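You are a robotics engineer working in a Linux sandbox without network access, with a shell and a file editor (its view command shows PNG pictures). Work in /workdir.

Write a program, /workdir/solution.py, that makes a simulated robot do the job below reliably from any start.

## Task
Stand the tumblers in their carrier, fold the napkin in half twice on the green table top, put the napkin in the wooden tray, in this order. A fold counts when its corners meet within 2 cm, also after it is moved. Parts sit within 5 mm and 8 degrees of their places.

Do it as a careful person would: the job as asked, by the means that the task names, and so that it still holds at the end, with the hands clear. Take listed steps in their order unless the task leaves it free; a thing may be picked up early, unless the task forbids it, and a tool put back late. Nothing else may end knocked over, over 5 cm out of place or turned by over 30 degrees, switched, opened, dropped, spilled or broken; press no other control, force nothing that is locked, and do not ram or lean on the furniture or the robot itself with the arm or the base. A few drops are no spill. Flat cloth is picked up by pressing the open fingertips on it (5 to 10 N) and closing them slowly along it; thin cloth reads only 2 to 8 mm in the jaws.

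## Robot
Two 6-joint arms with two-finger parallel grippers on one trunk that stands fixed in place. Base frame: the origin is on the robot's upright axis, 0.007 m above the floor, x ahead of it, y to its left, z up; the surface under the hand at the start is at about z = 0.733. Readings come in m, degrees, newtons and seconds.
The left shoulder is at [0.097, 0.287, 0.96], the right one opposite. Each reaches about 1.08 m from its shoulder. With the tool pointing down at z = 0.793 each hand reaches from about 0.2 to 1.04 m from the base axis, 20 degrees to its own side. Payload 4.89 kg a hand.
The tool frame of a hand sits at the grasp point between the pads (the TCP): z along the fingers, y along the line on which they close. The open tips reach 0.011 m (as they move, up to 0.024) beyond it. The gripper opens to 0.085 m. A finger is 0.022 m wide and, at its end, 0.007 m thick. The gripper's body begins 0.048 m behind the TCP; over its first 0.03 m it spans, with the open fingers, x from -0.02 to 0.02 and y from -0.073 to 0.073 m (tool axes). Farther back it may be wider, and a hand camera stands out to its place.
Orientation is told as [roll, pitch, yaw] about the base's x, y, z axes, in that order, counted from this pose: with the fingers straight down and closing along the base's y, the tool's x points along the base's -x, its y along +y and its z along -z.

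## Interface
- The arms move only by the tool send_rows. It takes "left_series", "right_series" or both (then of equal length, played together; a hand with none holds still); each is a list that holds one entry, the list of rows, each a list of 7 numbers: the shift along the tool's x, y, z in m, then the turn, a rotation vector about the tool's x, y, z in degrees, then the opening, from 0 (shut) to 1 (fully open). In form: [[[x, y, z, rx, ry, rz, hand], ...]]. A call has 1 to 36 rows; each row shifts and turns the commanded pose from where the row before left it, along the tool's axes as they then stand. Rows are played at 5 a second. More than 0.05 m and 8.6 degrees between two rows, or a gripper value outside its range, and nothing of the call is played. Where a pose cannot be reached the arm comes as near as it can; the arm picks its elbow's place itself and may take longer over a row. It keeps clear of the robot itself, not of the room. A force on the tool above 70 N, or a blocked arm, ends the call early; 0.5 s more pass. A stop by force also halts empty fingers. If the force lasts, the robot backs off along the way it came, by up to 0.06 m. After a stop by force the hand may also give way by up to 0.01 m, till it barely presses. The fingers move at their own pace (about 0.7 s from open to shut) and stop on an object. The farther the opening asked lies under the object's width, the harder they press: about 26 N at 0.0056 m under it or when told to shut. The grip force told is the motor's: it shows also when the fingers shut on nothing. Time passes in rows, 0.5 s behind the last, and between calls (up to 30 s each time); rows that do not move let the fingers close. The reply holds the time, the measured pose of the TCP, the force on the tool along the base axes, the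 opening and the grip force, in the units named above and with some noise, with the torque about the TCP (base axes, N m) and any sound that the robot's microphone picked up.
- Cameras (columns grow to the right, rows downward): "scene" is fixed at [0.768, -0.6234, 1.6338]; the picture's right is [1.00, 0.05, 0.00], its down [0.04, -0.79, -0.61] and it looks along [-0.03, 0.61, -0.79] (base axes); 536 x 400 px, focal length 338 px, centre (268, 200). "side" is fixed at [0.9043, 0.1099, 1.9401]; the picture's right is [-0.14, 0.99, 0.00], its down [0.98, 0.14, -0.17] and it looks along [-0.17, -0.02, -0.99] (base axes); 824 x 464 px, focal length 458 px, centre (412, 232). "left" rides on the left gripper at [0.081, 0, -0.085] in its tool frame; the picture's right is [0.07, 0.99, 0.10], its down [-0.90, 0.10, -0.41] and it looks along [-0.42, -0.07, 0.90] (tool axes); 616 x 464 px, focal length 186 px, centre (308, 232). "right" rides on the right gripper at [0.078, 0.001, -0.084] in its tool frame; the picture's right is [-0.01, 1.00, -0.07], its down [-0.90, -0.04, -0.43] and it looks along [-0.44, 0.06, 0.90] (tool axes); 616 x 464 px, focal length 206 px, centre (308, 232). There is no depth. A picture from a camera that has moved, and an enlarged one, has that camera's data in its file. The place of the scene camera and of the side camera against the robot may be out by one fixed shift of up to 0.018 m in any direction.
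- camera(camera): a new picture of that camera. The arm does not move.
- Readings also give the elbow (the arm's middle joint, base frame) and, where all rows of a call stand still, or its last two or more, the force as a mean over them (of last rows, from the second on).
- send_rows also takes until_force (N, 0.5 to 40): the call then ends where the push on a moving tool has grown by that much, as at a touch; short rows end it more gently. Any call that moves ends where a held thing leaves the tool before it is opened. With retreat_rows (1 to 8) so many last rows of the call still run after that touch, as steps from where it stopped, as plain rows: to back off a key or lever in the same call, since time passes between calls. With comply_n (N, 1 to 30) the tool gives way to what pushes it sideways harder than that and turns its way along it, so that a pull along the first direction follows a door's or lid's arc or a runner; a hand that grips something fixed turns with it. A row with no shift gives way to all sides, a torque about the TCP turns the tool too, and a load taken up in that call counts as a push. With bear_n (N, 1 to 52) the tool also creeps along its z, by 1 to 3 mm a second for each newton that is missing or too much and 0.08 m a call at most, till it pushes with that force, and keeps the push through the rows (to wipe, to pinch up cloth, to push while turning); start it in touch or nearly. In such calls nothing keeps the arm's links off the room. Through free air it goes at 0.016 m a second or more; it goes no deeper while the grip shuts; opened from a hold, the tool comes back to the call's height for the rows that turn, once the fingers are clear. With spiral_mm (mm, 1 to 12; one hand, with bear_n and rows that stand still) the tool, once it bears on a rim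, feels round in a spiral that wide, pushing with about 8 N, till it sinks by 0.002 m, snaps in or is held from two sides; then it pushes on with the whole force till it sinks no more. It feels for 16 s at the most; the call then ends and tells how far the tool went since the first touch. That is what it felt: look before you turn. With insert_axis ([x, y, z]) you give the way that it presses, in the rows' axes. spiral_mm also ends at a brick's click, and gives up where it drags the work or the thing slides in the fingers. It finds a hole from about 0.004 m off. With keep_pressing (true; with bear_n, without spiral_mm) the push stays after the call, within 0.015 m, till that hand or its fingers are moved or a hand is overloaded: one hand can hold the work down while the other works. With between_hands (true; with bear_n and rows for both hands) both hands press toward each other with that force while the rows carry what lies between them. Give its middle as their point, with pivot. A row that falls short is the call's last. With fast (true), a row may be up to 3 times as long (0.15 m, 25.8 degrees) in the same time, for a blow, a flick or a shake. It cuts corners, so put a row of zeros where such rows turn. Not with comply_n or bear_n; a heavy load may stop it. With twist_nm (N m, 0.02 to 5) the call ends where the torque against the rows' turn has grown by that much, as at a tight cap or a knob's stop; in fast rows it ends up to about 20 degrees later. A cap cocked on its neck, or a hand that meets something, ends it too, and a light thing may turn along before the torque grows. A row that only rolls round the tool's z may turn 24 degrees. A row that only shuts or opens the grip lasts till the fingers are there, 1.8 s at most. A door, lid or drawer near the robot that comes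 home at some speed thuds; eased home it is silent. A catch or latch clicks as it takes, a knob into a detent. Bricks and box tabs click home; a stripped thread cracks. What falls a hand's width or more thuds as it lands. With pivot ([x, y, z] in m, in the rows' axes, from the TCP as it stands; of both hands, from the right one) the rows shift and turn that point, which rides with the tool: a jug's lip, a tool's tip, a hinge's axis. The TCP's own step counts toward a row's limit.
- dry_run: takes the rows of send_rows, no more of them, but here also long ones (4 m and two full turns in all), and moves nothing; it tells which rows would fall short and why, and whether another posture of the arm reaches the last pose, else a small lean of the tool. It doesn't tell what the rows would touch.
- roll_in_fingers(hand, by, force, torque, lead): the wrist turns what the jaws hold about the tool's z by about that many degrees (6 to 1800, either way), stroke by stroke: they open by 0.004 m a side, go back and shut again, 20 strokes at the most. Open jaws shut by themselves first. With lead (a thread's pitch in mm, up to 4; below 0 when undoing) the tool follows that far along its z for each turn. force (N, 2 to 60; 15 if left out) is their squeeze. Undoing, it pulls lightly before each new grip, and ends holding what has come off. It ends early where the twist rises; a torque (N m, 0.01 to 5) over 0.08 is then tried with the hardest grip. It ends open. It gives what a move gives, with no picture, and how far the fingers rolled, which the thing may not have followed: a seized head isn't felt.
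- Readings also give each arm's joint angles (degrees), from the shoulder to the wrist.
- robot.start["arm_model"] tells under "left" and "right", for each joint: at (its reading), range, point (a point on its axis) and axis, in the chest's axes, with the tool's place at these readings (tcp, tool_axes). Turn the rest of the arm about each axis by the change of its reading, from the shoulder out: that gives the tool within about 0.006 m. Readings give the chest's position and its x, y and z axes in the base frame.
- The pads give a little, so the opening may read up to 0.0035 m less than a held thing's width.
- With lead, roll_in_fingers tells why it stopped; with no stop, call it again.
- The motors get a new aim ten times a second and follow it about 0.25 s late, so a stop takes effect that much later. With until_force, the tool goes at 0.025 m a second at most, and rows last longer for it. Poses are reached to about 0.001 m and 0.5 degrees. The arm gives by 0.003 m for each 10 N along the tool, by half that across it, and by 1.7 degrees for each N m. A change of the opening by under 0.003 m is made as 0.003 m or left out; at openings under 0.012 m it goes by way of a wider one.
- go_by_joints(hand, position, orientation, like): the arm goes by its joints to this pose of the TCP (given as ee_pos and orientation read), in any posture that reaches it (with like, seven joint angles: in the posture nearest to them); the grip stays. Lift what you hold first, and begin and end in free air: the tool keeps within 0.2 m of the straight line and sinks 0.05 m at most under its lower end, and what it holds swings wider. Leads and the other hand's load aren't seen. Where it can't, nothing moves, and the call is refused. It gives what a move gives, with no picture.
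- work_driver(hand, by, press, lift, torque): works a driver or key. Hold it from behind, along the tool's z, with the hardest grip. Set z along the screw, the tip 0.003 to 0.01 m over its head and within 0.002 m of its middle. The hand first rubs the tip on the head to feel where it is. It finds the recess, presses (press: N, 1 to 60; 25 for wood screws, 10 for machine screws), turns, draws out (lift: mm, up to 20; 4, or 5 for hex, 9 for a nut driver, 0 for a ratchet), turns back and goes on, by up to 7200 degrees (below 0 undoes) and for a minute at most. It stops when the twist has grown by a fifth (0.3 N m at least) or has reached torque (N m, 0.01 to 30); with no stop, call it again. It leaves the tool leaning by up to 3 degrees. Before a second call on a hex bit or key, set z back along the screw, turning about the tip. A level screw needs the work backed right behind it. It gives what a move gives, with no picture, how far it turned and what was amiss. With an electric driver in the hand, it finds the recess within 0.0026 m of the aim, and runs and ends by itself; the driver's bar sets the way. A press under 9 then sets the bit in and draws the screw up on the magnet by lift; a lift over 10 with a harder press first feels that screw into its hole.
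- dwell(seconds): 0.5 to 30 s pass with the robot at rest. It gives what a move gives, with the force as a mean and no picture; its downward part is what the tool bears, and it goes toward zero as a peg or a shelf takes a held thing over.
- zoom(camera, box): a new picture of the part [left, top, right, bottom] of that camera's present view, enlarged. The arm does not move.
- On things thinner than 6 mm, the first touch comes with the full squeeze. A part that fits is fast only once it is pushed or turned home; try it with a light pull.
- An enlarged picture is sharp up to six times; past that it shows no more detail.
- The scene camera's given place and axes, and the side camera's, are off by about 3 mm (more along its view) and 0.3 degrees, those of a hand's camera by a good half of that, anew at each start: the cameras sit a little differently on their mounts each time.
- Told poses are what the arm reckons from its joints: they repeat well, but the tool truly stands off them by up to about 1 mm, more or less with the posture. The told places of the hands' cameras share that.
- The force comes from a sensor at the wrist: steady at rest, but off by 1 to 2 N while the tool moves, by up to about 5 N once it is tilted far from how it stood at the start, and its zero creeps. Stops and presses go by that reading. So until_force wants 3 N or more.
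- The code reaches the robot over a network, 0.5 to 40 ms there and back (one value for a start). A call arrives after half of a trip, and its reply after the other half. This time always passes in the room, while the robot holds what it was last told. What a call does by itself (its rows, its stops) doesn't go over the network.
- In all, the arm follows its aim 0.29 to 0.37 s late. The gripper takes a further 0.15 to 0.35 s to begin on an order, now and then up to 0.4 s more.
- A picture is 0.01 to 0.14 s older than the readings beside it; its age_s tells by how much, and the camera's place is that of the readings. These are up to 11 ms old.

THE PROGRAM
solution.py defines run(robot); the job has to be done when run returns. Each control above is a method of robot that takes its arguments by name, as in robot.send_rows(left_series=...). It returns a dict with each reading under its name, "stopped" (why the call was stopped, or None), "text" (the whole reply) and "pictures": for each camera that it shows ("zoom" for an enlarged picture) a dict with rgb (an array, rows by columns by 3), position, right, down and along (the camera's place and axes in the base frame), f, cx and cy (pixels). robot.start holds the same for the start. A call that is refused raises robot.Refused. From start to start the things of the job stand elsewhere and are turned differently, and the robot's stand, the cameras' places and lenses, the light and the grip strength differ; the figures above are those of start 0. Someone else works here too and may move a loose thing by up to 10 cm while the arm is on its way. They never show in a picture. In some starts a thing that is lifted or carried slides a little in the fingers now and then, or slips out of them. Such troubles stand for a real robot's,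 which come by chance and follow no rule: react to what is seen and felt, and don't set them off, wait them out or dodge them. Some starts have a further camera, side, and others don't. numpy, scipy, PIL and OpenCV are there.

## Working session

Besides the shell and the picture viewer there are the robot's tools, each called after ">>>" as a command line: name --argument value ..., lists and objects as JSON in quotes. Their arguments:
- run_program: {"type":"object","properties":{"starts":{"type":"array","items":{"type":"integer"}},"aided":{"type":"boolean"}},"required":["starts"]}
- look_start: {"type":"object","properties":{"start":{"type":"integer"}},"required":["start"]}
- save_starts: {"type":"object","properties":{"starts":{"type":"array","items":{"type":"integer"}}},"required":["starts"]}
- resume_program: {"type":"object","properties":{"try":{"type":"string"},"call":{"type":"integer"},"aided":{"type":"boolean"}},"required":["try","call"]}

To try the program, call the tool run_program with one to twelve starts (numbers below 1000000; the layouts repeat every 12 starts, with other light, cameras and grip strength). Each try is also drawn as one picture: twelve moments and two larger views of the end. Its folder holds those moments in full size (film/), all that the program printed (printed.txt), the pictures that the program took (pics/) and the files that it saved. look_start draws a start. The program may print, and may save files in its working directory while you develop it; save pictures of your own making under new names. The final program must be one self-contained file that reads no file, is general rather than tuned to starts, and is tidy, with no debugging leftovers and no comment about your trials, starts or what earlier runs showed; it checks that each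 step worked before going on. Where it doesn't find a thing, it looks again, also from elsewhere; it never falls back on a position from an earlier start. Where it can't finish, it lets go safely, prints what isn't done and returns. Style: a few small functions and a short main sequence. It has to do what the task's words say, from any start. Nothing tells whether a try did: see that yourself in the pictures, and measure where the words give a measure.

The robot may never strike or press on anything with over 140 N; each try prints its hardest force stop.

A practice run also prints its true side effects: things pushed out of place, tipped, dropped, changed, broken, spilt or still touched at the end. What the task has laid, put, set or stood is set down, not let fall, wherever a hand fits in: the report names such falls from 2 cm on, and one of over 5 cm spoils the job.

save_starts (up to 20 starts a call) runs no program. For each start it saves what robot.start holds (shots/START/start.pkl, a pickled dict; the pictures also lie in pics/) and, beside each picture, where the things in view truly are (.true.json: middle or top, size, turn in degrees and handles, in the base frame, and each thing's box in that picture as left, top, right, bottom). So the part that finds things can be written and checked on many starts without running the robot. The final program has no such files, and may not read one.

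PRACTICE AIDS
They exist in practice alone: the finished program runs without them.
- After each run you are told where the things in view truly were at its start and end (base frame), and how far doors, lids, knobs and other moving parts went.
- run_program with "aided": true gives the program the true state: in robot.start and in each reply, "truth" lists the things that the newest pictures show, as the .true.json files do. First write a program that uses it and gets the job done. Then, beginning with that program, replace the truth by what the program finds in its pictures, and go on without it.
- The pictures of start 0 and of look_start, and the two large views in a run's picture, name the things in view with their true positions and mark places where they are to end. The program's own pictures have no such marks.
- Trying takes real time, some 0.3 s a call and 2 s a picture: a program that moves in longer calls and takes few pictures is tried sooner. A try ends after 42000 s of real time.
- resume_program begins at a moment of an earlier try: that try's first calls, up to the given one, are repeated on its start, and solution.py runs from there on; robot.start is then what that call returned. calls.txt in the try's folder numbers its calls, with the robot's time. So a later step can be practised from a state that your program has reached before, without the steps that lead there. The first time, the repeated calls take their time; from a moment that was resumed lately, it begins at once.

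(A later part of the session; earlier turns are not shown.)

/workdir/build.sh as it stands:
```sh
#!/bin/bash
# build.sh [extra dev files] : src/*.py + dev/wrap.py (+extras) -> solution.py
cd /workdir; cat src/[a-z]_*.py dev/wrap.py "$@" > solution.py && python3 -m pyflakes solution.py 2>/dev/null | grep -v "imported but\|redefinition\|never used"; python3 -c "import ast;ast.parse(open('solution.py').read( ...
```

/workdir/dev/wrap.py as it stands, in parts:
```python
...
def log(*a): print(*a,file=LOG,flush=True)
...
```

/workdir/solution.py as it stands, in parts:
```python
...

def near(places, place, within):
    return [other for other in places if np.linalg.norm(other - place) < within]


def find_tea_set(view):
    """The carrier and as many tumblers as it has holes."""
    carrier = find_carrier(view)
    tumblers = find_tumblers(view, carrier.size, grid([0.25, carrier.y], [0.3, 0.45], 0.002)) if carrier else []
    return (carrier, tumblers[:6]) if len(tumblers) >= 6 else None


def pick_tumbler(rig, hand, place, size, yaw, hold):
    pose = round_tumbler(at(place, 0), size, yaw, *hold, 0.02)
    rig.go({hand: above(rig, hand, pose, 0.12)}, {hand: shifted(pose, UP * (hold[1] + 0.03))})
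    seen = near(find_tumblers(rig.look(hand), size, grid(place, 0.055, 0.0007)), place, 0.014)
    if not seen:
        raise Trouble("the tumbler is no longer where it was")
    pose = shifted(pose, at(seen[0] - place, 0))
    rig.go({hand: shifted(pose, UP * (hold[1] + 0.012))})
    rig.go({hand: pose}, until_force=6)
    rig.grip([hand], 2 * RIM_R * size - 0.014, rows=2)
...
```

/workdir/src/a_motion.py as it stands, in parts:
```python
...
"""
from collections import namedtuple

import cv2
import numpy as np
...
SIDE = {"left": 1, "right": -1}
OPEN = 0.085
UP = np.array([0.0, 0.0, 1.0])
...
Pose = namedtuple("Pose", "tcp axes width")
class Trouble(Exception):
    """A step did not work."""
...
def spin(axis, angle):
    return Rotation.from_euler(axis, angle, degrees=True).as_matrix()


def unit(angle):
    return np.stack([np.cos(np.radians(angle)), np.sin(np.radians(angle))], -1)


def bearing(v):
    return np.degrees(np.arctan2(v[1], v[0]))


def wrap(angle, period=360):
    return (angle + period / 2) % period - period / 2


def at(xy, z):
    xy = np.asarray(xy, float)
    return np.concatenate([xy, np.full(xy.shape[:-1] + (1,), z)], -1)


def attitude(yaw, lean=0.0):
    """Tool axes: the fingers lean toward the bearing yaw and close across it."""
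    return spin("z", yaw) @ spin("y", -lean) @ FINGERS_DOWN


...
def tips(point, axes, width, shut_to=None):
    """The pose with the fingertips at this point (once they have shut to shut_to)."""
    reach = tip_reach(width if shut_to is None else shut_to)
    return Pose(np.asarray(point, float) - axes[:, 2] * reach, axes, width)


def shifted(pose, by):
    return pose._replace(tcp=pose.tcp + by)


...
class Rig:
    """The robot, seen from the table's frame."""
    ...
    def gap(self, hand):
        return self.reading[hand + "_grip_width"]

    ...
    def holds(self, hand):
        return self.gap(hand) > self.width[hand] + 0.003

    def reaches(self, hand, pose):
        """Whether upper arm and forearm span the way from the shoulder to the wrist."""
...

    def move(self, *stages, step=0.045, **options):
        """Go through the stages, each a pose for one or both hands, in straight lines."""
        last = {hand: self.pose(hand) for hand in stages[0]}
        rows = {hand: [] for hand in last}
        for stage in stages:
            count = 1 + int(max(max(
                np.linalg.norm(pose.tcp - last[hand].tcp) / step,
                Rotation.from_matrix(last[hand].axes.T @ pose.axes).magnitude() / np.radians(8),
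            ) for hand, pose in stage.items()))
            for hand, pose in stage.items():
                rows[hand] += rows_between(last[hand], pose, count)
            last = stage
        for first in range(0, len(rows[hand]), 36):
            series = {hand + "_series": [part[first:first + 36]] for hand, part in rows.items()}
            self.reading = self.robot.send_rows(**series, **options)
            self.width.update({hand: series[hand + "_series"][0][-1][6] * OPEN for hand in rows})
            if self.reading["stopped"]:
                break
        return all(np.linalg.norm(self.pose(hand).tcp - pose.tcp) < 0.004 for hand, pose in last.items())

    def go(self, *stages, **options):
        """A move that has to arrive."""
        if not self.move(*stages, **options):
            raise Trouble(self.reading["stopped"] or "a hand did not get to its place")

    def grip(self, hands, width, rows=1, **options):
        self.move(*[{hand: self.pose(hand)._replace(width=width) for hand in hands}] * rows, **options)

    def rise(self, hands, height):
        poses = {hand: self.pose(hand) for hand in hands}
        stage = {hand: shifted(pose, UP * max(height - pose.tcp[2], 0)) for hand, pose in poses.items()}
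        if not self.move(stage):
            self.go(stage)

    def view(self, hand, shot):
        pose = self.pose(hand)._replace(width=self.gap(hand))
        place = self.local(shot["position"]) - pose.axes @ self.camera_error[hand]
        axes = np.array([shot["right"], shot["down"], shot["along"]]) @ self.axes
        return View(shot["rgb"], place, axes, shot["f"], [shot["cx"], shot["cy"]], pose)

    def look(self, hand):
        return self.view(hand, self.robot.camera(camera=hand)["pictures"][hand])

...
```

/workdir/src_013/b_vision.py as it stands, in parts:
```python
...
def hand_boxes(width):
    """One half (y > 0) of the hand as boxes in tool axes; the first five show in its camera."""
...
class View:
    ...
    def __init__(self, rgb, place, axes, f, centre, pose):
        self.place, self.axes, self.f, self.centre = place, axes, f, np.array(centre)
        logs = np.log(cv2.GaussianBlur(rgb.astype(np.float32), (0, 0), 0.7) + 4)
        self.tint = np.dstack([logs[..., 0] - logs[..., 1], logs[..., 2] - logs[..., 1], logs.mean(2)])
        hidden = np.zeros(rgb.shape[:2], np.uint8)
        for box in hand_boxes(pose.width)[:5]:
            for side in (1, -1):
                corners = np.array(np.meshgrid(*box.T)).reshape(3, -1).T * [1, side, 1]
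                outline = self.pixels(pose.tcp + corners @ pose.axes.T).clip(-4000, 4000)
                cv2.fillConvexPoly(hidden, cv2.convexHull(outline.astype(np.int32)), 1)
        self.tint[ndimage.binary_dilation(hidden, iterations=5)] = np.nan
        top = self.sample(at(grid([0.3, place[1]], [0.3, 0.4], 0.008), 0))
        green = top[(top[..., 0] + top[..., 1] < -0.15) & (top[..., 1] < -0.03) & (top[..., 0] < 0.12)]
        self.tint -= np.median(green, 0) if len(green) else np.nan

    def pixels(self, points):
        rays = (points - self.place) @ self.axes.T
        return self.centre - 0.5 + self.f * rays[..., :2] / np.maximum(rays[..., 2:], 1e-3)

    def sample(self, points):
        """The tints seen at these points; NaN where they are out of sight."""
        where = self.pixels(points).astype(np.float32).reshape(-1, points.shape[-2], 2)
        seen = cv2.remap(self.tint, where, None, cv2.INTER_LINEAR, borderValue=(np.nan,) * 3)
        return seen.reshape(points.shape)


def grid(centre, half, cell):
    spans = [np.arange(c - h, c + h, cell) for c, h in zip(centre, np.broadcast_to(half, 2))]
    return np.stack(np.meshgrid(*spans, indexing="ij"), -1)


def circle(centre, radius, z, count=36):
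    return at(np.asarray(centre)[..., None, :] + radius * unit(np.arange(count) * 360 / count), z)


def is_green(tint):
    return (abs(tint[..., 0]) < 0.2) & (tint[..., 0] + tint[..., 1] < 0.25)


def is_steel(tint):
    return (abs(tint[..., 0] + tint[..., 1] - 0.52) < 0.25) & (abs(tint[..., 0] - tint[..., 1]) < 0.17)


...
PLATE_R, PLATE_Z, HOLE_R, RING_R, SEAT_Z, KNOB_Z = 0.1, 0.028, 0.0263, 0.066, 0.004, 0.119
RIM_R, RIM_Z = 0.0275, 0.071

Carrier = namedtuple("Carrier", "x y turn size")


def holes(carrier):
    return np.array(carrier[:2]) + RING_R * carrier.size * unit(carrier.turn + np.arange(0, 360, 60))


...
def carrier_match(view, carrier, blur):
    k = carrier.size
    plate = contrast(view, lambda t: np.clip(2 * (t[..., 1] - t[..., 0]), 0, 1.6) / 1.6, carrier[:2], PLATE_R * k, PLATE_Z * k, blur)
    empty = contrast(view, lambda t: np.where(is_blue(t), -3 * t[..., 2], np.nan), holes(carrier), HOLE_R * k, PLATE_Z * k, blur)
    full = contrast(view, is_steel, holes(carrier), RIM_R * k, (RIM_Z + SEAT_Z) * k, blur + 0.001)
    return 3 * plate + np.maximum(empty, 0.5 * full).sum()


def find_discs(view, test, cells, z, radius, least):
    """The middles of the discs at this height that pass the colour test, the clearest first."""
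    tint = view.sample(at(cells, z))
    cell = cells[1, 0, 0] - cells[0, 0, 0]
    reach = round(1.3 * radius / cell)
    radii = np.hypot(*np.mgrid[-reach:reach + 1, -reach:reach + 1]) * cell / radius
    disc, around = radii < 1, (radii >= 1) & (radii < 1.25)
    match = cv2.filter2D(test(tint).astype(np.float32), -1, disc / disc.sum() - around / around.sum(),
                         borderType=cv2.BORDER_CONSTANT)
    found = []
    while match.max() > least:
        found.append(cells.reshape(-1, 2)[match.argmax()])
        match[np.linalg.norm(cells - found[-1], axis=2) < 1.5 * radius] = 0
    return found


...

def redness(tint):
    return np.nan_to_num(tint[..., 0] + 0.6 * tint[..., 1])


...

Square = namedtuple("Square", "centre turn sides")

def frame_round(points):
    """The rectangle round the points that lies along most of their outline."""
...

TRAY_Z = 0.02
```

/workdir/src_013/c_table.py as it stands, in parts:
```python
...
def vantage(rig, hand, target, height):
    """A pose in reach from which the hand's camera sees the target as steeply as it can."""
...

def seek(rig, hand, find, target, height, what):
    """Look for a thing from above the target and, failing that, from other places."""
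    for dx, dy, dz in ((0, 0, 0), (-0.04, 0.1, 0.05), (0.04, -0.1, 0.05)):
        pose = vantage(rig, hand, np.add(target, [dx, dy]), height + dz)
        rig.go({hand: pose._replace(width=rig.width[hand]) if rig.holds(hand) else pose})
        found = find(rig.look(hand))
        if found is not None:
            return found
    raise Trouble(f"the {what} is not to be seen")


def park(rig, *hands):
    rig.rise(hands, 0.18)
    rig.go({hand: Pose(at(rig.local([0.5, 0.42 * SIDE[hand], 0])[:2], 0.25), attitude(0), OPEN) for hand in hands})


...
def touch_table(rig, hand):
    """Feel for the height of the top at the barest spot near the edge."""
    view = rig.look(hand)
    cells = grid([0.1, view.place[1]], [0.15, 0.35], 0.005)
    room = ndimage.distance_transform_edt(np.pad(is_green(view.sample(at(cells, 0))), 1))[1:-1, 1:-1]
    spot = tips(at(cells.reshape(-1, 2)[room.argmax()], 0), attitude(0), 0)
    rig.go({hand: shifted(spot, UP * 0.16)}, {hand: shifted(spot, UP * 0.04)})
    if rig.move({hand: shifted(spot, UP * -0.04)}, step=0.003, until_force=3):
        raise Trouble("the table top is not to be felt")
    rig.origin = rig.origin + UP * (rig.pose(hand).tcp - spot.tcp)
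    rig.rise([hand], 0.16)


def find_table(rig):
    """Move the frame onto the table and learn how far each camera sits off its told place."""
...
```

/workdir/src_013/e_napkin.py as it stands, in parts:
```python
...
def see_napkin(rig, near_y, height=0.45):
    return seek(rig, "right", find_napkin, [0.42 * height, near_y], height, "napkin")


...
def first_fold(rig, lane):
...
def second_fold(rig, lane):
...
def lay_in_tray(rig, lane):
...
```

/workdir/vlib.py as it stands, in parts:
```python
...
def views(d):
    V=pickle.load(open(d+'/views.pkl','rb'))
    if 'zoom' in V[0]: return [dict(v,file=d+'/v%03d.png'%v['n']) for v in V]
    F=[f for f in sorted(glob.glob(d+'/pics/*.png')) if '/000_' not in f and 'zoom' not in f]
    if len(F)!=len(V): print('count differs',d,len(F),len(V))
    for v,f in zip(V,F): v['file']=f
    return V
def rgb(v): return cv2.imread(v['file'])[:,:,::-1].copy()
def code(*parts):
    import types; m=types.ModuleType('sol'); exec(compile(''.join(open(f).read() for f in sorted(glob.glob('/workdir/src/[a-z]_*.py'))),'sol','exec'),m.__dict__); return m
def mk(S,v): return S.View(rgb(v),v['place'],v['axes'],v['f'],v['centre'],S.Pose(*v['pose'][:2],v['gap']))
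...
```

```bash
cd /workdir && python3 - <<'EOF'
p='src/b_vision.py'; s=open(p).read()
old=s[s.index('def find_discs('):s.index('def redness(')]
new='''def stencil(outline):
    """Weights that add up what lies inside an outline (in cells) and take off what lies just round it."""
    reach = int(1.25 * abs(outline).max()) + 1
    inner, outer = (cv2.fillConvexPoly(np.zeros((2 * reach + 1,) * 2), np.int32(16 * (scale * outline + reach)), 1, shift=4).T
                    for scale in (0.98, 1.25))
    return inner / inner.sum() - (outer - inner) / (outer - inner).sum()


def find_shapes(view, test, cells, shapes, least):
    """Yield middle and number of the level shapes (outline, height) that pass the colour test, the clearest first."""
    cell = cells[1, 0, 0] - cells[0, 0, 0]
    passed = {z: test(view.sample(at(cells, z))).astype(np.float32) for z in {z for _, z in shapes}}
    matches = np.array([cv2.filter2D(passed[z], -1, stencil(outline / cell), borderType=cv2.BORDER_CONSTANT)
                        for outline, z in shapes]).reshape(len(shapes), -1)
    best, cells = matches.max(0), cells.reshape(-1, 2)
    while best.max() > least:
        i = best.argmax()
        yield cells[i], matches[:, i].argmax()
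        best[np.linalg.norm(cells - cells[i], axis=1) < 0.04] = 0


def find_tumblers(view, size, cells):
    """The tumblers, be they upright, upside down or on their side."""
    mouths = range(0, 360, 10)
    flank = np.array([[1, RIM_R], [-1, FOOT_R], [-1, -FOOT_R], [1, -RIM_R]]) * [RIM_Z / 2, 0.85] * size
    shapes = [(ROUND * radius * size, RIM_Z * size) for radius in (RIM_R, FOOT_R)]
    shapes += [(flank @ unit(np.array([mouth, mouth + 90])), 0.035 * size) for mouth in mouths]
    ways = [(0, 0), (180, 0)] + [(LYING, mouth) for mouth in mouths]
    return [Tumbler(place, *ways[i]) for place, i in find_shapes(view, is_steel, cells, shapes, 0.5)]


def fit_carrier(view, carrier):
    """The carrier that matches best near this guess, and how well."""
    for blur in (0.007, 0.004, 0.002):
        simplex = np.array(carrier) + np.eye(5, 4) * blur * [1, 1, 800, 8]
        fit = optimize.minimize(lambda c: -carrier_match(view, Carrier(*c), blur), carrier, method="Nelder-Mead",
                                options={"initial_simplex": simplex, "maxfev": 120})
        carrier = Carrier(*fit.x)
    return carrier, -fit.fun


def find_carrier(view):
    cells = grid([0.33, view.place[1]], [0.33, 0.6], 0.003)
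    guesses = [Carrier(*centre, turn, size) for size in (0.85, 0.93, 1.01, 1.1, 1.2)
               for centre, _ in islice(find_shapes(view, is_blue, cells, [(ROUND * PLATE_R * size, PLATE_Z)], 0.2), 1)
               for turn in range(0, 60, 5)]
    if not guesses:
        return None
    carrier, match = fit_carrier(view, max(guesses, key=lambda guess: carrier_match(view, guess, 0.007)))
    return carrier if match > 2 else None


'''
s=s.replace(old,new)
s=s.replace('RIM_R, RIM_Z = 0.0275, 0.071\n','RIM_R, RIM_Z, FOOT_R, LYING = 0.0275, 0.071, 0.021, 86\nROUND = unit(np.arange(0, 360, 10))\n')
s=s.replace('Carrier = namedtuple("Carrier", "x y turn size")\n','Carrier = namedtuple("Carrier", "x y turn size")\nTumbler = namedtuple("Tumbler", "place tilt mouth")\n')
s=s.replace("        self.tint -= np.median(green, 0) if len(green) else np.nan","        self.green = np.median(green, 0) if len(green) else np.nan\n        self.tint -= self.green")
open(p,'w').write(s)
p='src/a_motion.py'; s=open(p).read()
s=s.replace("from collections import namedtuple\n","from collections import namedtuple\nfrom itertools import islice\n"); open(p,'w').write(s)
EOF
cat > ev2.py <<'EOF'
from vlib import *
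import time
S=code(); E={'survey':[],'hover':[],'hover2':[],'plain':[]}; occ={0:[],1:[]}; G=[]; cnt=[]; tt=[]
for d in sorted(glob.glob('runs/014_*')):
    for v in views(d):
        c=v['truth']['tumbler carrier']
        if not c or v['tag'] not in E or d[-3:] in('149','160') and v['n']>60: continue
        c=c[0]; tc=S.Carrier(*c['centre'][:2],c['yaw'],c['size'][0]/0.2); view=mk(S,v); tag=v['tag']
        if tag=='survey':
            if not v['zoom']: tag='plain'; g=view.green
            else: G.append(view.green-g)
            t0=time.time(); f=S.find_carrier(view); m=S.carrier_match(view,f,0.002)
            if v['zoom']:
                last=f; T=v['truth']['steel tea tumbler']
                F=S.find_tumblers(view,f.size,S.grid([0.28,0.3],[0.3,0.55],0.002)); tt.append(time.time()-t0)
                fp=[x for x in F if not any(np.linalg.norm(x.place-t['centre'][:2])<0.025 and abs(x.tilt-t['tilt'])<45 for t in T)]
                fn=[t for t in T if t['centre'][2]>0 and not any(np.linalg.norm(x.place-t['centre'][:2])<0.025 and abs(x.tilt-t['tilt'])<45 for x in F)]
                if fp or fn: print(d[-3:],v['n'],'FP',[(i,x.place,x.tilt) for i,x in enumerate(F) if any(x is y for y in fp)],'FN',[(t['centre'],t['tilt']) for t in fn])
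                for h in S.holes(f):
                    o=any(np.linalg.norm(h-t['centre'][:2])<0.01 for t in T)
                    occ[o].append(np.mean([S.is_steel(view.sample(S.circle(h,r*S.RIM_R*f.size,(S.RIM_Z+S.SEAT_Z)*f.size))) for r in (.4,.6,.8)]))
                    if o: cnt.append(min(np.linalg.norm(h-x.place) for x in F))
        else: f,m=S.fit_carrier(view,last)
        H=S.holes(f); h0=S.holes(tc) if 'hole' not in v else v['hole'][None]
        E[tag].append((np.linalg.norm(H[None]-h0[:,None],axis=2).min(1).max()*1000,m,f.size/tc.size))
for k in E: print(k,len(E[k])); print(np.percentile(E[k],[0,10,50,90,100],axis=0).T)
print(np.abs(G).max(0),np.mean(tt)); print(np.percentile(occ[0],[50,90,99,100]),np.percentile(occ[1],[0,1,10,50]),np.percentile(cnt,[50,90,99,100]))
EOF
python3 ev2.py
```

```text
149 21 FP [(6, array([0.562, 0.826]), 86), (7, array([0.364, 0.816]), 86), (8, array([0.45 , 0.816]), 86), (9, array([0.406, 0.816]), 86), (10, array([0.316, 0.828]), 86)] FN []
149 38 FP [(6, array([0.562, 0.826]), 86), (7, array([0.358, 0.816]), 86), (8, array([0.466, 0.816]), 86), (9, array([0.42 , 0.816]), 86), (10, array([0.312, 0.816]), 86), (11, array([0.254, 0.83 ]), 86)] FN []
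149 48 FP [(4, array([0.4  , 0.514]), 180), (6, array([0.562, 0.824]), 86), (7, array([0.37 , 0.816]), 86), (8, array([0.476, 0.816]), 86), (9, array([0.3  , 0.816]), 86), (10, array([0.254, 0.83 ]), 86), (11, array([0.518, 0.816]), 86)] FN [(array([0.288 , 0.4174, 0.1836]), 0)]
149 55 FP [(4, array([0.4  , 0.514]), 180), (6, array([0.562, 0.826]), 86), (7, array([0.43 , 0.816]), 86), (8, array([0.328, 0.816]), 86), (9, array([0.374, 0.818]), 86), (10, array([0.248, 0.83 ]), 86)] FN [(array([0.288 , 0.4174, 0.1836]), 0)]
157 21 FP [(6, array([0.546, 0.794]), 86)] FN []
157 38 FP [(6, array([0.546, 0.794]), 86)] FN []
157 48 FP [(5, array([0.546, 0.794]), 86)] FN [(array([0.1916, 0.7329, 0.0355]), 180)]
157 57 FP [(5, array([0.546, 0.792]), 86)] FN [(array([0.1916, 0.7329, 0.0355]), 180)]
157 67 FP [(4, array([0.546, 0.794]), 86)] FN [(array([0.1916, 0.7329, 0.0355]), 180)]
157 81 FP [(4, array([0.546, 0.794]), 86)] FN [(array([0.1916, 0.7329, 0.0355]), 180)]
157 88 FP [(4, array([0.546, 0.794]), 86)] FN [(array([0.1916, 0.7329, 0.0355]), 180)]
157 105 FP [(4, array([0.546, 0.794]), 86)] FN [(array([0.1916, 0.7329, 0.0355]), 180)]
157 115 FP [(4, array([0.546, 0.794]), 86)] FN [(array([0.1916, 0.7329, 0.0355]), 180)]
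157 124 FP [(4, array([0.546, 0.794]), 86)] FN [(array([0.1916, 0.7329, 0.0355]), 180)]
158 67 FP [(6, array([0.506, 0.816]), 86)] FN []
159 21 FP [(6, array([0.524, 0.828]), 86), (7, array([0.542, 0.72 ]), 86), (8, array([0.412, 0.72 ]), 86)] FN []
159 38 FP [(6, array([0.54 , 0.722]), 86), (7, array([0.52 , 0.828]), 86), (8, array([0.412, 0.722]), 86)] FN []
159 52 FP [(6, array([0.526, 0.828]), 86), (7, array([0.544, 0.722]), 86), (8, array([0.412, 0.722]), 86)] FN []
159 66 FP [(6, array([0.524, 0.83 ]), 86), (7, array([0.542, 0.722]), 86)] FN []
159 80 FP [(6, array([0.538, 0.72 ]), 86), (7, array([0.522, 0.83 ]), 86), (8, array([0.412, 0.72 ]), 86)] FN []
159 97 FP [(6, array([0.53, 0.83]), 86), (7, array([0.532, 0.706]), 86), (8, array([0.41, 0.72]), 86)] FN []
159 107 FP [(6, array([0.526, 0.828]), 86), (7, array([0.542, 0.72 ]), 86), (8, array([0.412, 0.72 ]), 86)] FN []
159 116 FP [(6, array([0.542, 0.72 ]), 86), (7, array([0.412, 0.72 ]), 86)] FN []
161 21 FP [(6, array([0.546, 0.83 ]), 86)] FN []
161 38 FP [(6, array([0.446, 0.608]), 86), (7, array([0.546, 0.83 ]), 86)] FN []
161 48 FP [(6, array([0.56 , 0.828]), 86)] FN []
161 57 FP [(6, array([0.438, 0.608]), 86), (7, array([0.546, 0.83 ]), 86)] FN []
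161 67 FP [(6, array([0.56 , 0.822]), 86)] FN []
161 76 FP [(6, array([0.448, 0.608]), 86), (7, array([0.562, 0.826]), 86)] FN []
161 86 FP [(6, array([0.56 , 0.828]), 86)] FN []
161 95 FP [(6, array([0.56 , 0.828]), 86)] FN []
161 112 FP [(6, array([0.562, 0.826]), 86)] FN []
161 129 FP [(6, array([0.562, 0.826]), 86)] FN []
162 21 FP [(6, array([0.55, 0.66]), 86), (7, array([0.542, 0.766]), 86), (8, array([0.414, 0.672]), 86)] FN []
162 38 FP [(6, array([0.542, 0.656]), 86), (7, array([0.518, 0.392]), 86)] FN []
162 48 FP [(6, array([0.518, 0.396]), 86)] FN []
162 57 FP [(6, array([0.518, 0.392]), 86), (7, array([0.414, 0.676]), 86)] FN []
163 21 FP [(6, array([0.536, 0.816]), 86), (7, array([0.49 , 0.814]), 86), (8, array([0.366, 0.812]), 86), (9, array([0.406, 0.812]), 86), (10, array([0.48 , 0.704]), 180), (11, array([0.448, 0.812]), 86)] FN []
163 38 FP [(6, array([0.542, 0.816]), 86), (7, array([0.454, 0.812]), 86), (8, array([0.37 , 0.812]), 86), (9, array([0.5  , 0.812]), 86), (10, array([0.414, 0.812]), 86)] FN []
163 47 FP [(6, array([0.542, 0.816]), 86), (7, array([0.37 , 0.812]), 86), (8, array([0.416, 0.812]), 86), (9, array([0.472, 0.812]), 86)] FN []
163 57 FP [(5, array([0.54 , 0.812]), 86), (7, array([0.368, 0.812]), 86), (8, array([0.412, 0.812]), 86), (9, array([0.458, 0.812]), 86), (10, array([0.5  , 0.816]), 86)] FN []
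163 66 FP [(5, array([0.538, 0.816]), 86), (7, array([0.36 , 0.812]), 86), (8, array([0.454, 0.812]), 86), (9, array([0.402, 0.812]), 86)] FN []
163 83 FP [(6, array([0.542, 0.816]), 86), (7, array([0.386, 0.812]), 86), (8, array([0.448, 0.812]), 86), (9, array([0.494, 0.812]), 86), (10, array([0.346, 0.81 ]), 86)] FN []
163 100 FP [(6, array([0.542, 0.816]), 86), (7, array([0.422, 0.812]), 86), (8, array([0.366, 0.812]), 86), (9, array([0.466, 0.812]), 86)] FN []
163 117 FP [(5, array([0.538, 0.812]), 86), (7, array([0.394, 0.812]), 86), (8, array([0.44 , 0.812]), 86), (9, array([0.35 , 0.816]), 86), (10, array([0.496, 0.812]), 86)] FN []
164 21 FP [(6, array([0.394, 0.77 ]), 86), (7, array([0.518, 0.796]), 86)] FN []
164 38 FP [(6, array([0.396, 0.772]), 86)] FN []
164 79 FP [(6, array([0.52, 0.79]), 86), (7, array([0.394, 0.77 ]), 86)] FN []
164 89 FP [(6, array([0.396, 0.772]), 86)] FN []
164 115 FP [(6, array([0.396, 0.772]), 86)] FN []
survey 74
[[0.8328 1.2856 1.8871 2.9485 3.8286]
 [4.3479 5.0722 6.4805 7.1361 8.155 ]
 [0.9911 0.9953 1.0095 1.0125 1.0148]]
hover 30
[[ 0.199   0.6205  1.5758  2.2045 17.7125]
 [ 1.3132  3.0791  4.5135  6.8922  7.7885]
 [ 0.8313  0.9955  1.009   1.0168  1.0218]]
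hover2 30
[[ 0.2821  0.6578  1.3113  2.8239 44.1067]
 [ 1.4075  2.7347  4.2057  6.059   7.3152]
 [ 0.4701  0.9965  1.0101  1.0198  1.0262]]
plain 74
[[0.5189 0.9621 1.8765 3.1987 5.677 ]
 [3.5115 4.3502 5.4081 6.156  7.3323]
 [0.9859 0.9898 1.004  1.009  1.0116]]
[0.0812 0.0949 0.3058] 0.44701194763183594
[0.     0.     0.2222 0.3889] [0.1944 0.8889 0.9824 1.    ] [0.0028 0.004  0.0049 0.0329]
```

```bash
cd /workdir && python3 - <<'EOF'
p='src/b_vision.py'; s=open(p).read()
s=s.replace("        self.green = np.median(green, 0) if len(green) else np.nan\n        self.tint -= self.green","        self.tint -= np.median(green, 0) if len(green) else np.nan")
s=s.replace('''    passed = {z: test(view.sample(at(cells, z))).astype(np.float32) for z in {z for _, z in shapes}}
''','''    tints = {z: view.sample(at(cells, z)) for z in {z for _, z in shapes}}
    passed = {z: np.where(np.isnan(tint[..., 0]), 0.4, test(tint)) for z, tint in tints.items()}
''')
s=s.replace('''    return [Tumbler(place, *ways[i]) for place, i in find_shapes(view, is_steel, cells, shapes, 0.5)]
''','''    return [Tumbler(place, *ways[i]) for place, i in find_shapes(view, is_steel, cells, shapes, 0.55)]


def bare_room(view, cells):
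    """How far each cell lies from anything that is not the bare table top."""
    bare = np.pad(ndimage.median_filter(is_green(view.sample(at(cells, 0))), 3), 1)
    return ndimage.distance_transform_edt(bare)[1:-1, 1:-1] * (cells[1, 0, 0] - cells[0, 0, 0])
''')
s=s.replace('''def redness(''','''def near(places, place, within):
    return [other for other in places if np.linalg.norm(other - place) < within]


def find_tea_set(view):
    """The carrier, its open holes, the tumblers still to go in and the places of all tumblers."""
    carrier = find_carrier(view)
    if carrier is None:
        return None
    cells = grid([0.3, carrier.y - 0.1], [0.32, 0.6], 0.002)
    table = cv2.convexHull(np.float32([*cells[bare_room(view, cells) > 0.01], *holes(carrier)]))
    tumblers = [tumbler for tumbler in find_tumblers(view, carrier.size, cells)
                if cv2.pointPolygonTest(table, tuple(tumbler.place), True) > -0.02]
    upright = [tumbler.place for tumbler in tumblers if not tumbler.tilt]
    free = [hole for hole in holes(carrier) if not near(upright, hole, 0.008)]
    loose = [tumbler for tumbler in tumblers if tumbler.tilt or not near(holes(carrier), tumbler.place, 0.008)]
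    return TeaSet(carrier, free, loose[:len(free)], [tumbler.place for tumbler in tumblers], view) if loose or not free else None


def redness(''')
s=s.replace('Tumbler = namedtuple("Tumbler", "place tilt mouth")\n','Tumbler = namedtuple("Tumbler", "place tilt mouth")\nTeaSet = namedtuple("TeaSet", "carrier free loose places view")\n')
s=s.replace("\n\nTRAY_Z = 0.02\n","").replace('Square = namedtuple(','TRAY_Z = 0.02\n\nSquare = namedtuple(')
open(p,'w').write(s)

p='src/a_motion.py'; s=open(p).read()
old=s[s.index('    def look(self, hand):'):]
new='''    def look(self, hand, target=None, radius=None):
        """A view from the hand's camera, enlarged to the circle round the target if there is one."""
        whole = self.view(hand, self.robot.camera(camera=hand)["pictures"][hand])
        if target is None:
            return whole
        seen = whole.pixels(circle(target, radius, 0.02)).clip(0, whole.tint.shape[1::-1])
        box = [int(edge) for edge in (*seen.min(0), *seen.max(0))]
        return self.view(hand, self.robot.zoom(camera=hand, box=box)["pictures"]["zoom"])


'''
s=s.replace(old,new)
s=s.replace('''    def move(self, *stages''','''    def within_reach(self, hand, pose):
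        """The pose, drawn toward the robot as far as the arm needs."""
        nearer = (shifted(pose, [-back, 0, 0]) for back in np.arange(0, 0.25, 0.005))
        return next((other for other in nearer if self.reaches(hand, other)), pose)

    def move(self, *stages''')
s=s.replace('''    def grip(self, hands''','''    def travel(self, hand, pose, *then):
        """Cross free air to the pose, keeping in reach and within the wrist's range, then go straight on."""
        start, end = self.pose(hand), self.within_reach(hand, pose)
        yaws = [wrap(bearing(p.axes[:, 1]) - 90) for p in (start, end)]
        halfway = Pose((start.tcp + end.tcp) / 2, spin("z", (yaws[0] - yaws[1]) / 2) @ end.axes, end.width)
        self.go(*[{hand: p} for p in (self.within_reach(hand, halfway), end, *then)])

    def grip(self, hands''')
open(p,'w').write(s)

p='src/c_table.py'; s=open(p).read()
old=s[s.index('def seek('):s.index('def park(')]
new='''def seek(rig, hand, find, target, height, what):
    """Look for a thing from above the target and, failing that, more widely from other places."""
    for offset, higher, spread in (([0, 0], 0, 0.7), ([0.08, -0.1], 0.05, 1), ([-0.04, 0.12], 0.05, 1)):
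        place = np.add(target, offset)
        pose = vantage(rig, hand, place, height + higher)
        rig.travel(hand, pose._replace(width=rig.width[hand]) if rig.holds(hand) else pose)
        found = find(rig.look(hand, place, spread * (height + higher)))
        if found is not None:
            return found
    raise Trouble(f"the {what} is not to be seen")


'''
s=s.replace(old,new)
s=s.replace('''    room = ndimage.distance_transform_edt(np.pad(is_green(view.sample(at(cells, 0))), 1))[1:-1, 1:-1]
    spot = tips(at(cells.reshape(-1, 2)[room.argmax()], 0), attitude(0), 0)''','''    spot = tips(at(cells.reshape(-1, 2)[bare_room(view, cells).argmax()], 0), attitude(0), 0)''')
open(p,'w').write(s)
EOF
cat > src/d_tumblers.py <<'EOF'
# ---------------------------------------------------------------- the tumblers

HAND, LIFT = "left", 0.155
QUARTER_TURN = (35 - LYING, 35)


def obstacles(tea, but=None):
    """Points on the carrier and on the tumblers' rims."""
    centre, k = tea.carrier[:2], tea.carrier.size
    knob = [circle(centre, 0.011 * k, z * k, 8) for z in KNOB_Z - np.array([0, 0.012, 0.024])]
    rims = [circle(place, RIM_R * k, (RIM_Z + SEAT_Z) * k, 24) for place in tea.places if place is not but]
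    return np.concatenate([circle(centre, PLATE_R * k, PLATE_Z * k), *knob, *rims])


def clearance(pose, points):
    """The least distance between the hand and these points; below 0 where they meet."""
    boxes, points = hand_boxes(pose.width)[:, None], (points - pose.tcp) @ pose.axes
    points[:, 1] = abs(points[:, 1])
    out = np.maximum(boxes[:, :, 0] - points, points - boxes[:, :, 1])
    return (np.linalg.norm(np.maximum(out, 0), axis=2) + np.minimum(out.max(2), 0)).min()


def by_rim(foot, size, yaw, hold, spare):
    """The pose with the fingers on both sides of an upright tumbler; a hold is a lean and a depth past the rim."""
    axes, across = attitude(yaw, hold[0]), 2 * RIM_R * size
    return tips(foot + UP * RIM_Z * size + axes[:, 2] * hold[1], axes, across + spare, across)


def by_waist(place, size, lying, axes):
    across = (RIM_R + FOOT_R) * size
    return tips(at(place, (across if lying else RIM_Z * size) / 2) + axes[:, 2] * 0.01, axes, across + 0.028, across)


def roomiest(rig, foot, size, points, holds, spare):
    """The merit, yaw and hold with which the hand best fits round a tumbler that stands there."""
    options = []
    for hold in holds:
        for yaw in range(-120, 121, 6):
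            pose = by_rim(foot, size, yaw, hold, spare)
            if rig.reaches(HAND, pose) and rig.reaches(HAND, shifted(pose, UP * 0.11)):
                room = min(clearance(shifted(pose, UP * up), points) for up in (0, 0.02))
                options.append((min(room, 0.01) + 0.3 * hold[1] - 1.2e-4 * abs(hold[0]) - 1e-5 * abs(yaw), yaw, hold))
    return max(options, default=(-1, 0, holds[0]))


def bare_spot(rig, tea, tumbler):
    """A place on the table with room to set a tumbler down and turn it over."""
    cells = grid([0.15, tea.carrier.y], [0.2, 0.45], 0.005)
    room, points = bare_room(tea.view, cells)[::4, ::4], obstacles(tea, tumbler.place)
    options = []
    for spot, bare in zip(cells[::4, ::4][room > 0.04], room[room > 0.04]):
        poses = [by_waist(spot, tea.carrier.size, True, attitude(0, lean)) for lean in QUARTER_TURN]
        if all(rig.reaches(HAND, pose) for pose in poses):
            merit = min(0.09, bare, *[clearance(pose, points) + 0.04 for pose in poses])
            options.append((merit - 0.02 * np.linalg.norm(spot - tea.carrier[:2]), *spot))
    if not options:
        raise Trouble("there is no bare place for the tumbler")
    return max(options)[1:]


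def shut_on(rig, across):
    rig.grip([HAND], across - 0.016, rows=2)
    if not rig.holds(HAND):
        raise Trouble("the tumbler is not between the fingers")


def lift(rig):
    rig.go({HAND: rig.within_reach(HAND, shifted(rig.pose(HAND), UP * LIFT))}, step=0.02)
    if not rig.holds(HAND):
        raise Trouble("the tumbler slipped from the fingers")


def lower(rig, pose, start=LIFT):
    """Bring the held tumbler down to the pose until it touches; returns how much too high that is."""
    pose = pose._replace(width=rig.width[HAND])
    rig.travel(HAND, shifted(pose, UP * start), shifted(pose, UP * min(start, 0.11)))
    rig.go({HAND: shifted(pose, UP * min(start, 0.055))}, step=0.02)
    rig.move({HAND: shifted(pose, UP * -0.008)}, step=0.005, until_force=5)
    return rig.pose(HAND).tcp[2] - pose.tcp[2]


def release(rig, width):
    rig.grip([HAND], width, rows=2)
    rig.go({HAND: shifted(rig.pose(HAND), UP * 0.09)}, step=0.02)


def pick_tumbler(rig, place, size, yaw, hold):
    pose = by_rim(at(place, 0), size, yaw, hold, 0.02)
    rig.travel(HAND, shifted(pose, UP * 0.12), shifted(pose, UP * (hold[1] + 0.03)))
    tumblers = find_tumblers(rig.look(HAND), size, grid(place, 0.06, 0.001))
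    seen = near([tumbler.place for tumbler in tumblers if not tumbler.tilt], place, 0.014)
    if not seen:
        raise Trouble("the tumbler is no longer where it was")
    pose = shifted(pose, at(seen[0] - place, 0))
    rig.go({HAND: shifted(pose, UP * (hold[1] + 0.012))})
    rig.go({HAND: pose}, until_force=6)
    shut_on(rig, 2 * RIM_R * size)
    lift(rig)


def seat_tumbler(rig, carrier, hole, yaw, hold):
    k = carrier.size
    seen = near(holes(seek(rig, HAND, find_carrier, [carrier.x + 0.02, carrier.y], 0.32, "carrier")), hole, 0.015)
    if not seen:
        raise Trouble("the carrier is no longer where it was")
    if not rig.holds(HAND) or lower(rig, by_rim(at(seen[0], SEAT_Z * k), k, yaw, hold, 0)) > 0.019:
        raise Trouble("the tumbler did not go into its hole")
    release(rig, 2 * RIM_R * k + 0.007)


def plan_tumbler(rig, tea, tumblers):
    """The farthest clear hole, the tumbler that is easiest to take, and how to hold it at both."""
    k = tea.carrier.size
    hole = max(tea.free, key=lambda hole: hole[0] - len(near(tea.places, hole, 0.055 * k)))
    options = []
    for hold in [(lean, depth) for lean in range(-30, 31, 5) for depth in (0.018, 0.028)]:
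        options.append(roomiest(rig, at(hole, SEAT_Z), k, obstacles(tea), [hold], 0.007))
    for _, hole_yaw, hold in sorted(options, reverse=True):
        picks = [roomiest(rig, at(t.place, 0), k, obstacles(tea, t.place), [hold], 0.02) for t in tumblers]
        i = np.argmax([pick[0] - 0.01 * np.linalg.norm(t.place - hole) for pick, t in zip(picks, tumblers)])
        if picks[i][0] > 0:
            return tumblers[i], picks[i][1], hole, hole_yaw, hold
    raise Trouble("the hand fits round no tumbler")


def right_tumbler(rig, tea, tumbler):
    """Take a fallen tumbler to a bare spot and give it a quarter turn toward upright."""
    k, spot = tea.carrier.size, bare_spot(rig, tea, tumbler)
    cells = grid(tumbler.place, 0.07, 0.001)
    tumbler = seek(rig, HAND, lambda view: next(iter(find_tumblers(view, k, cells)), None), tumbler.place + [0.03, 0], 0.3, "tumbler")
    lying, yaw = tumbler.tilt == LYING, wrap(tumbler.mouth, 180)
    grips = [by_waist(tumbler.place, k, lying, spin("y", -lean) @ attitude(yaw)) for lean in range(0, 31, 3)]
    pose = next((pose for pose in grips if rig.reaches(HAND, pose)), grips[-1])
    rig.travel(HAND, shifted(pose, UP * LIFT), shifted(pose, UP * 0.08))
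    if not rig.move({HAND: pose}, until_force=5):
        rig.move({HAND: shifted(rig.pose(HAND), UP * 0.008)})
    shut_on(rig, 2 * FOOT_R * k)
    lift(rig)
    lower(rig, by_waist(spot, k, lying, spin("z", -yaw) @ pose.axes))
    if tumbler.tilt:
        before, after = QUARTER_TURN if wrap(tumbler.mouth) == yaw else QUARTER_TURN[::-1]
        rig.grip([HAND], pose.width, rows=2)
        rig.go({HAND: by_waist(spot, k, lying, attitude(0, before))})
        shut_on(rig, 2 * FOOT_R * k)
        rig.rise([HAND], 0.075)
        lower(rig, by_waist(spot, k, not lying, attitude(0, after)), 0.035)
    release(rig, pose.width)


def stand_tumbler(rig):
    """Bring one more tumbler toward its place; true once all stand in the carrier."""
    tea = seek(rig, HAND, find_tea_set, [0.22, 0.36], 0.5, "tea set")
    if not tea.free:
        return True
    upright = [tumbler for tumbler in tea.loose if not tumbler.tilt]
    if not upright:
        return right_tumbler(rig, tea, tea.loose[0])
    tumbler, yaw, hole, hole_yaw, hold = plan_tumbler(rig, tea, upright)
    try:
        pick_tumbler(rig, tumbler.place, tea.carrier.size, yaw, hold)
        seat_tumbler(rig, tea.carrier, hole, hole_yaw, hold)
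    finally:
        if rig.holds(HAND):
            rig.rise([HAND], 0.22)
            lower(rig, by_rim(at(bare_spot(rig, tea, tumbler), 0), tea.carrier.size, 0, hold, 0))
            release(rig, OPEN)


EOF
cat > src/f_main.py <<'EOF'
def NOTE(*a): pass
def SNAP(*a): pass


# ---------------------------------------------------------------- the job

def free_hands(rig):
    """Set down whatever is still held, open the fingers and raise them."""
    for hand in SIDE:
        if rig.holds(hand):
            rig.move({hand: shifted(rig.pose(hand), UP * -rig.pose(hand).tcp[2])}, until_force=5)
        rig.grip([hand], min(rig.gap(hand) + 0.012, OPEN))
        rig.rise([hand], 0.18)


def persist(rig, step, tries):
    """Repeat a step, which begins by looking, until it finds its work done."""
    for _ in range(tries):
        try:
            if step(rig):
                return
        except (Trouble, rig.robot.Refused) as trouble:
            print(f"Looking again, because {trouble}.")
            NOTE("TROUBLE", trouble)
            free_hands(rig)
    raise Trouble("repeated tries did not help")


def run(robot):
    rig = Rig(robot)
    find_table(rig)
    park(rig, "right")
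    persist(rig, stand_tumbler, 20)
    park(rig, "left")
    lane = frame_round(see_napkin(rig, -0.1, 0.55)).centre[1]
    first_fold(rig, lane)
    second_fold(rig, lane)
    lay_in_tray(rig, lane)
    park(rig, "right")


EOF
cat > dev/t3.py <<'EOF'

# ---- experiment: tumblers only, with made-up slips during the lift
_lift=lift; COUNT=[0]
def lift(rig):
    COUNT[0]+=1
    if COUNT[0] in (2,5):
        p=rig.pose(HAND); h=np.random.default_rng(int(p.tcp[1]*1e5)%1000).uniform(0.02,0.06); log('MADE SLIP',h)
        rig.move({HAND:shifted(p,UP*h)},{HAND:Pose(p.tcp+UP*0.15,spin('y',50 if COUNT[0]==2 else 0)@spin('x',50 if COUNT[0]==5 else 0)@p.axes,0.075)},step=0.02)
        raise Trouble('made slip')
    _lift(rig)
def _run(robot):
    rig=Rig(robot); find_table(rig); park(rig,'right'); persist(rig,stand_tumbler,20); print('DONE')
EOF
cat > ev3.py <<'EOF'
from vlib import *
import time
S=code(); tt=[]
for d in sorted(glob.glob('runs/014_*')):
    for v in views(d):
        if v['tag']!='survey' or not v['zoom'] or d[-3:] in('149','160') and v['n']>40: continue
        view=mk(S,v); tea=S.find_tea_set(view); T=[t for t in v['truth']['steel tea tumbler'] if t['centre'][2]>0]
        if tea is None: print(d,v['n'],'none'); continue
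        if len(tea.places)!=len(T): print(d[-3:],v['n'],len(T),len(tea.places),len(tea.free),len(tea.loose),[p for p in tea.places if not S.near([t['centre'][:2] for t in T],p,0.03)])
        class R: start={}
        rig=S.Rig(R); rig.origin,rig.axes=v['origin'],v['frame']
        up=[t for t in tea.loose if not t.tilt]
        if up and v['n']%3==0:
            t0=time.time(); p=S.plan_tumbler(rig,tea,up); t1=time.time(); b=S.bare_spot(rig,tea,up[0]); tt.append((t1-t0,time.time()-t1)); print('   ',d[-3:],p[1:],np.array(b),np.array(tea.carrier[:2]))
print(np.max(tt,0))
EOF
./build.sh dev/t3.py; python3 ev3.py
```

```text
    149 (0, array([0.4009, 0.211 ]), -24, (20, 0.018)) [0.09   0.5616] [0.339  0.2116]
    156 (0, array([0.4268, 0.465 ]), -24, (15, 0.018)) [0.11   0.4375] [0.3652 0.4475]
    156 (-18, array([0.3497, 0.3849]), 24, (0, 0.028)) [0.11   0.5167] [0.3663 0.4467]
157 21 6 7 6 6 [array([0.584 , 0.7955])]
    157 (0, array([0.4002, 0.4505]), -120, (-10, 0.028)) [0.05   0.5535] [0.342  0.4235]
157 38 6 7 5 5 [array([0.598 , 0.8068])]
    157 (0, array([0.3948, 0.3854]), 114, (-10, 0.028)) [0.13   0.3128] [0.3427 0.4228]
    157 (0, array([0.3943, 0.3847]), 114, (-10, 0.028)) [0.13  0.392] [0.342 0.422]
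    157 (0, array([0.3479, 0.4866]), -48, (0, 0.028)) [0.09   0.3327] [0.3418 0.4227]
    157 (0, array([0.3354, 0.3581]), 36, (0, 0.028)) [0.15   0.6319] [0.3422 0.4219]
    158 (0, array([0.3968, 0.4032]), -108, (-5, 0.028)) [0.15   0.7002] [0.3396 0.3702]
    158 (-36, array([0.3972, 0.3376]), 108, (-5, 0.028)) [0.15   0.4603] [0.3398 0.3703]
    158 (-36, array([0.3967, 0.337 ]), 108, (-5, 0.028)) [0.15   0.4599] [0.3396 0.3699]
    158 (0, array([0.3388, 0.4347]), -42, (0, 0.028)) [0.09  0.479] [0.3388 0.369 ]
    159 (-6, array([0.3937, 0.3283]), 48, (5, 0.028)) [0.05  0.517] [0.3309 0.327 ]
    159 (0, array([0.3014, 0.2729]), 12, (0, 0.028)) [0.15  0.578] [0.3312 0.328 ]
    160 (0, array([0.3864, 0.5151]), -114, (-5, 0.028)) [0.13   0.7405] [0.3275 0.4905]
    161 (0, array([0.404 , 0.2058]), -18, (20, 0.018)) [0.05   0.4167] [0.3413 0.2067]
    161 (0, array([0.3734, 0.2602]), -60, (20, 0.028)) [0.07   0.2162] [0.3414 0.2062]
    161 (0, array([0.3733, 0.2604]), -60, (20, 0.028)) [0.07   0.2164] [0.341  0.2064]
161 86 6 7 5 5 [array([0.258 , 0.5005])]
    162 (-12, array([0.4743, 0.3954]), -24, (20, 0.028)) [0.17   0.5954] [0.4087 0.3654]
    162 (0, array([0.467 , 0.3231]), 120, (-30, 0.018)) [0.15   0.5554] [0.4087 0.3654]
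162 57 6 7 5 5 [array([0.518 , 0.3937])]
    162 (0, array([0.4669, 0.3234]), 120, (-30, 0.018)) [0.15   0.5557] [0.4084 0.3657]
163 21 6 7 6 6 [array([0.536 , 0.8097])]
    163 (84, array([0.3774, 0.3148]), 120, (-25, 0.028)) [0.05   0.3177] [0.3179 0.3477]
163 57 6 7 6 6 [array([0.368, 0.81 ])]
    163 (0, array([0.3186, 0.2802]), 42, (0, 0.028)) [0.07  0.378] [0.3174 0.348 ]
    163 (0, array([0.3202, 0.2801]), 42, (0, 0.028)) [0.07   0.3781] [0.3189 0.3481]
    163 (0, array([0.3193, 0.2798]), 108, (0, 0.028)) [0.07   0.5178] [0.3181 0.3478]
    164 (30, array([0.384, 0.371]), -12, (15, 0.018)) [0.11   0.6176] [0.3255 0.3476]
[0.3448 0.0399]
```

```bash
cd /workdir && sed -i 's/cells\[bare_room(view, cells) > 0.01\]/cells[largest(bare_room(view, cells) > 0.004)]/' src/b_vision.py && python3 ev3.py | grep -v '^  ' ; python3 - <<'EOF'
from vlib import *
S=code(); ims=[]
for s,n in ((162,57),(157,21),(163,57)):
    v=[v for v in views('runs/014_start%d'%s) if v['n']==n][0]; view=mk(S,v); im=rgb(v); m=im.copy()
    m[S.is_steel(view.tint)]=(255,255,0); m[S.is_green(view.tint)]//=2; m[np.isnan(view.tint[...,0])]=0
    ims.append(np.vstack([im,m]))
cv2.imwrite('v/a.png',cv2.resize(np.hstack(ims)[:,:,::-1],None,fx=.8,fy=.8,interpolation=cv2.INTER_AREA))
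EOF
```

```text
157 21 6 7 6 6 [array([0.584 , 0.7955])]
157 38 6 7 5 5 [array([0.598 , 0.8068])]
161 86 6 7 5 5 [array([0.258 , 0.5005])]
162 57 6 7 5 5 [array([0.518 , 0.3937])]
[0.349  0.0416]
```

View /workdir/v/a.png

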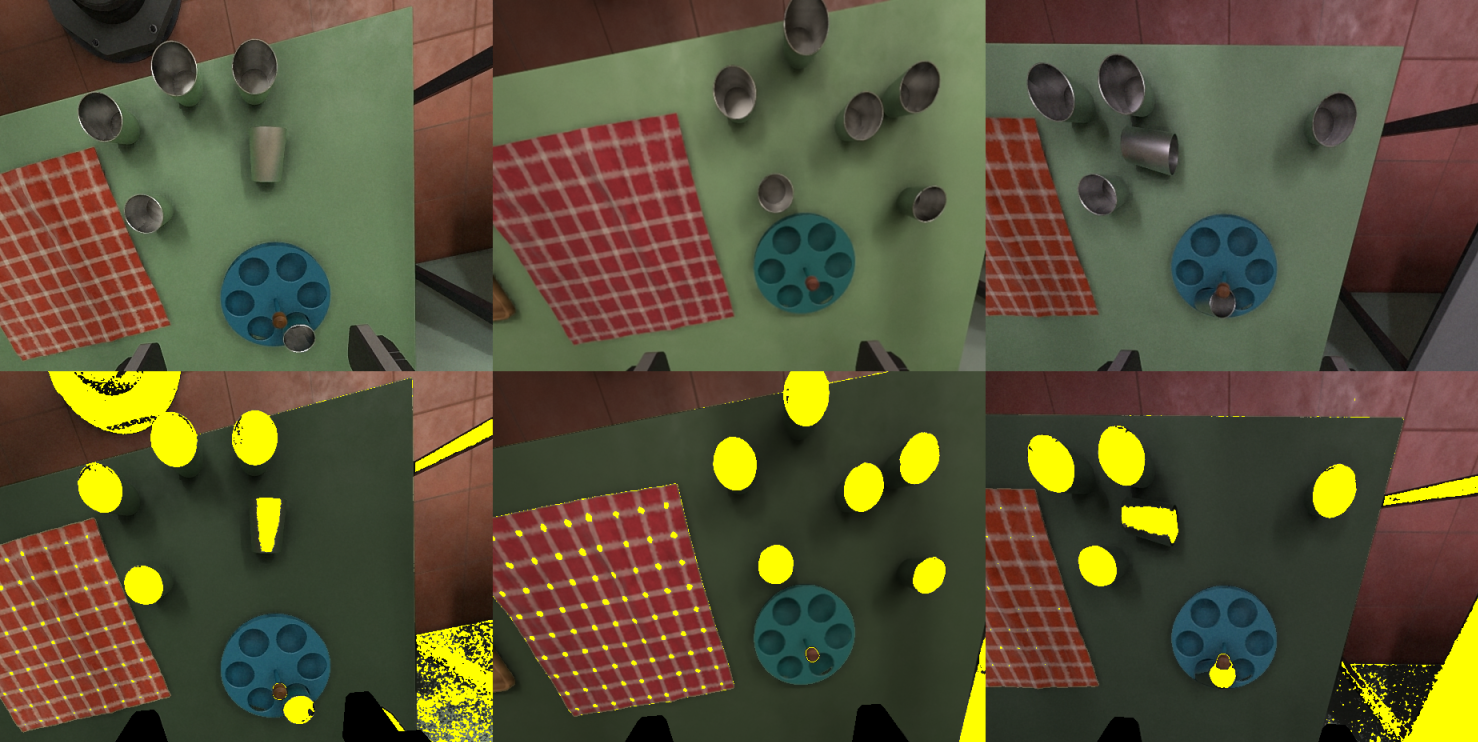

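```bash
cd /workdir && python3 - <<'EOF'
p='src/b_vision.py'; s=open(p).read()
old=s[s.index('    best, cells = matches.max(0)'):s.index('def find_tumblers(')]
new='''    cells = cells.reshape(-1, 2)
    which, where = np.nonzero(matches > least)
    sights = (cells[where] - view.place[:2]) / (1 - np.array([z for _, z in shapes])[which, None] / view.place[2])
    scores = matches[which, where]
    while scores.any():
        i = scores.argmax()
        yield cells[where[i]], which[i]
        scores[np.linalg.norm(sights - sights[i], axis=1) < 0.045] = 0


'''
s=s.replace(old,new); open(p,'w').write(s)
EOF
sed -i 's/find_tea_set, \[0.22, 0.36\], 0.5,/find_tea_set, [0.24, 0.36], 0.58,/' src/d_tumblers.py; sed -i 's/, True) > -0.02\]/, True) > -0.005]/' src/b_vision.py; python3 ev3.py | grep -v '^  '; ./build.sh dev/t3.py
```

```text
157 21 6 7 6 6 [array([0.584 , 0.7955])]
157 57 6 5 5 4 []
157 67 5 4 5 3 []
157 81 5 4 4 2 []
157 88 5 4 4 2 []
157 105 5 4 3 1 []
157 124 5 4 3 1 []
[0.3355 0.0401]
```

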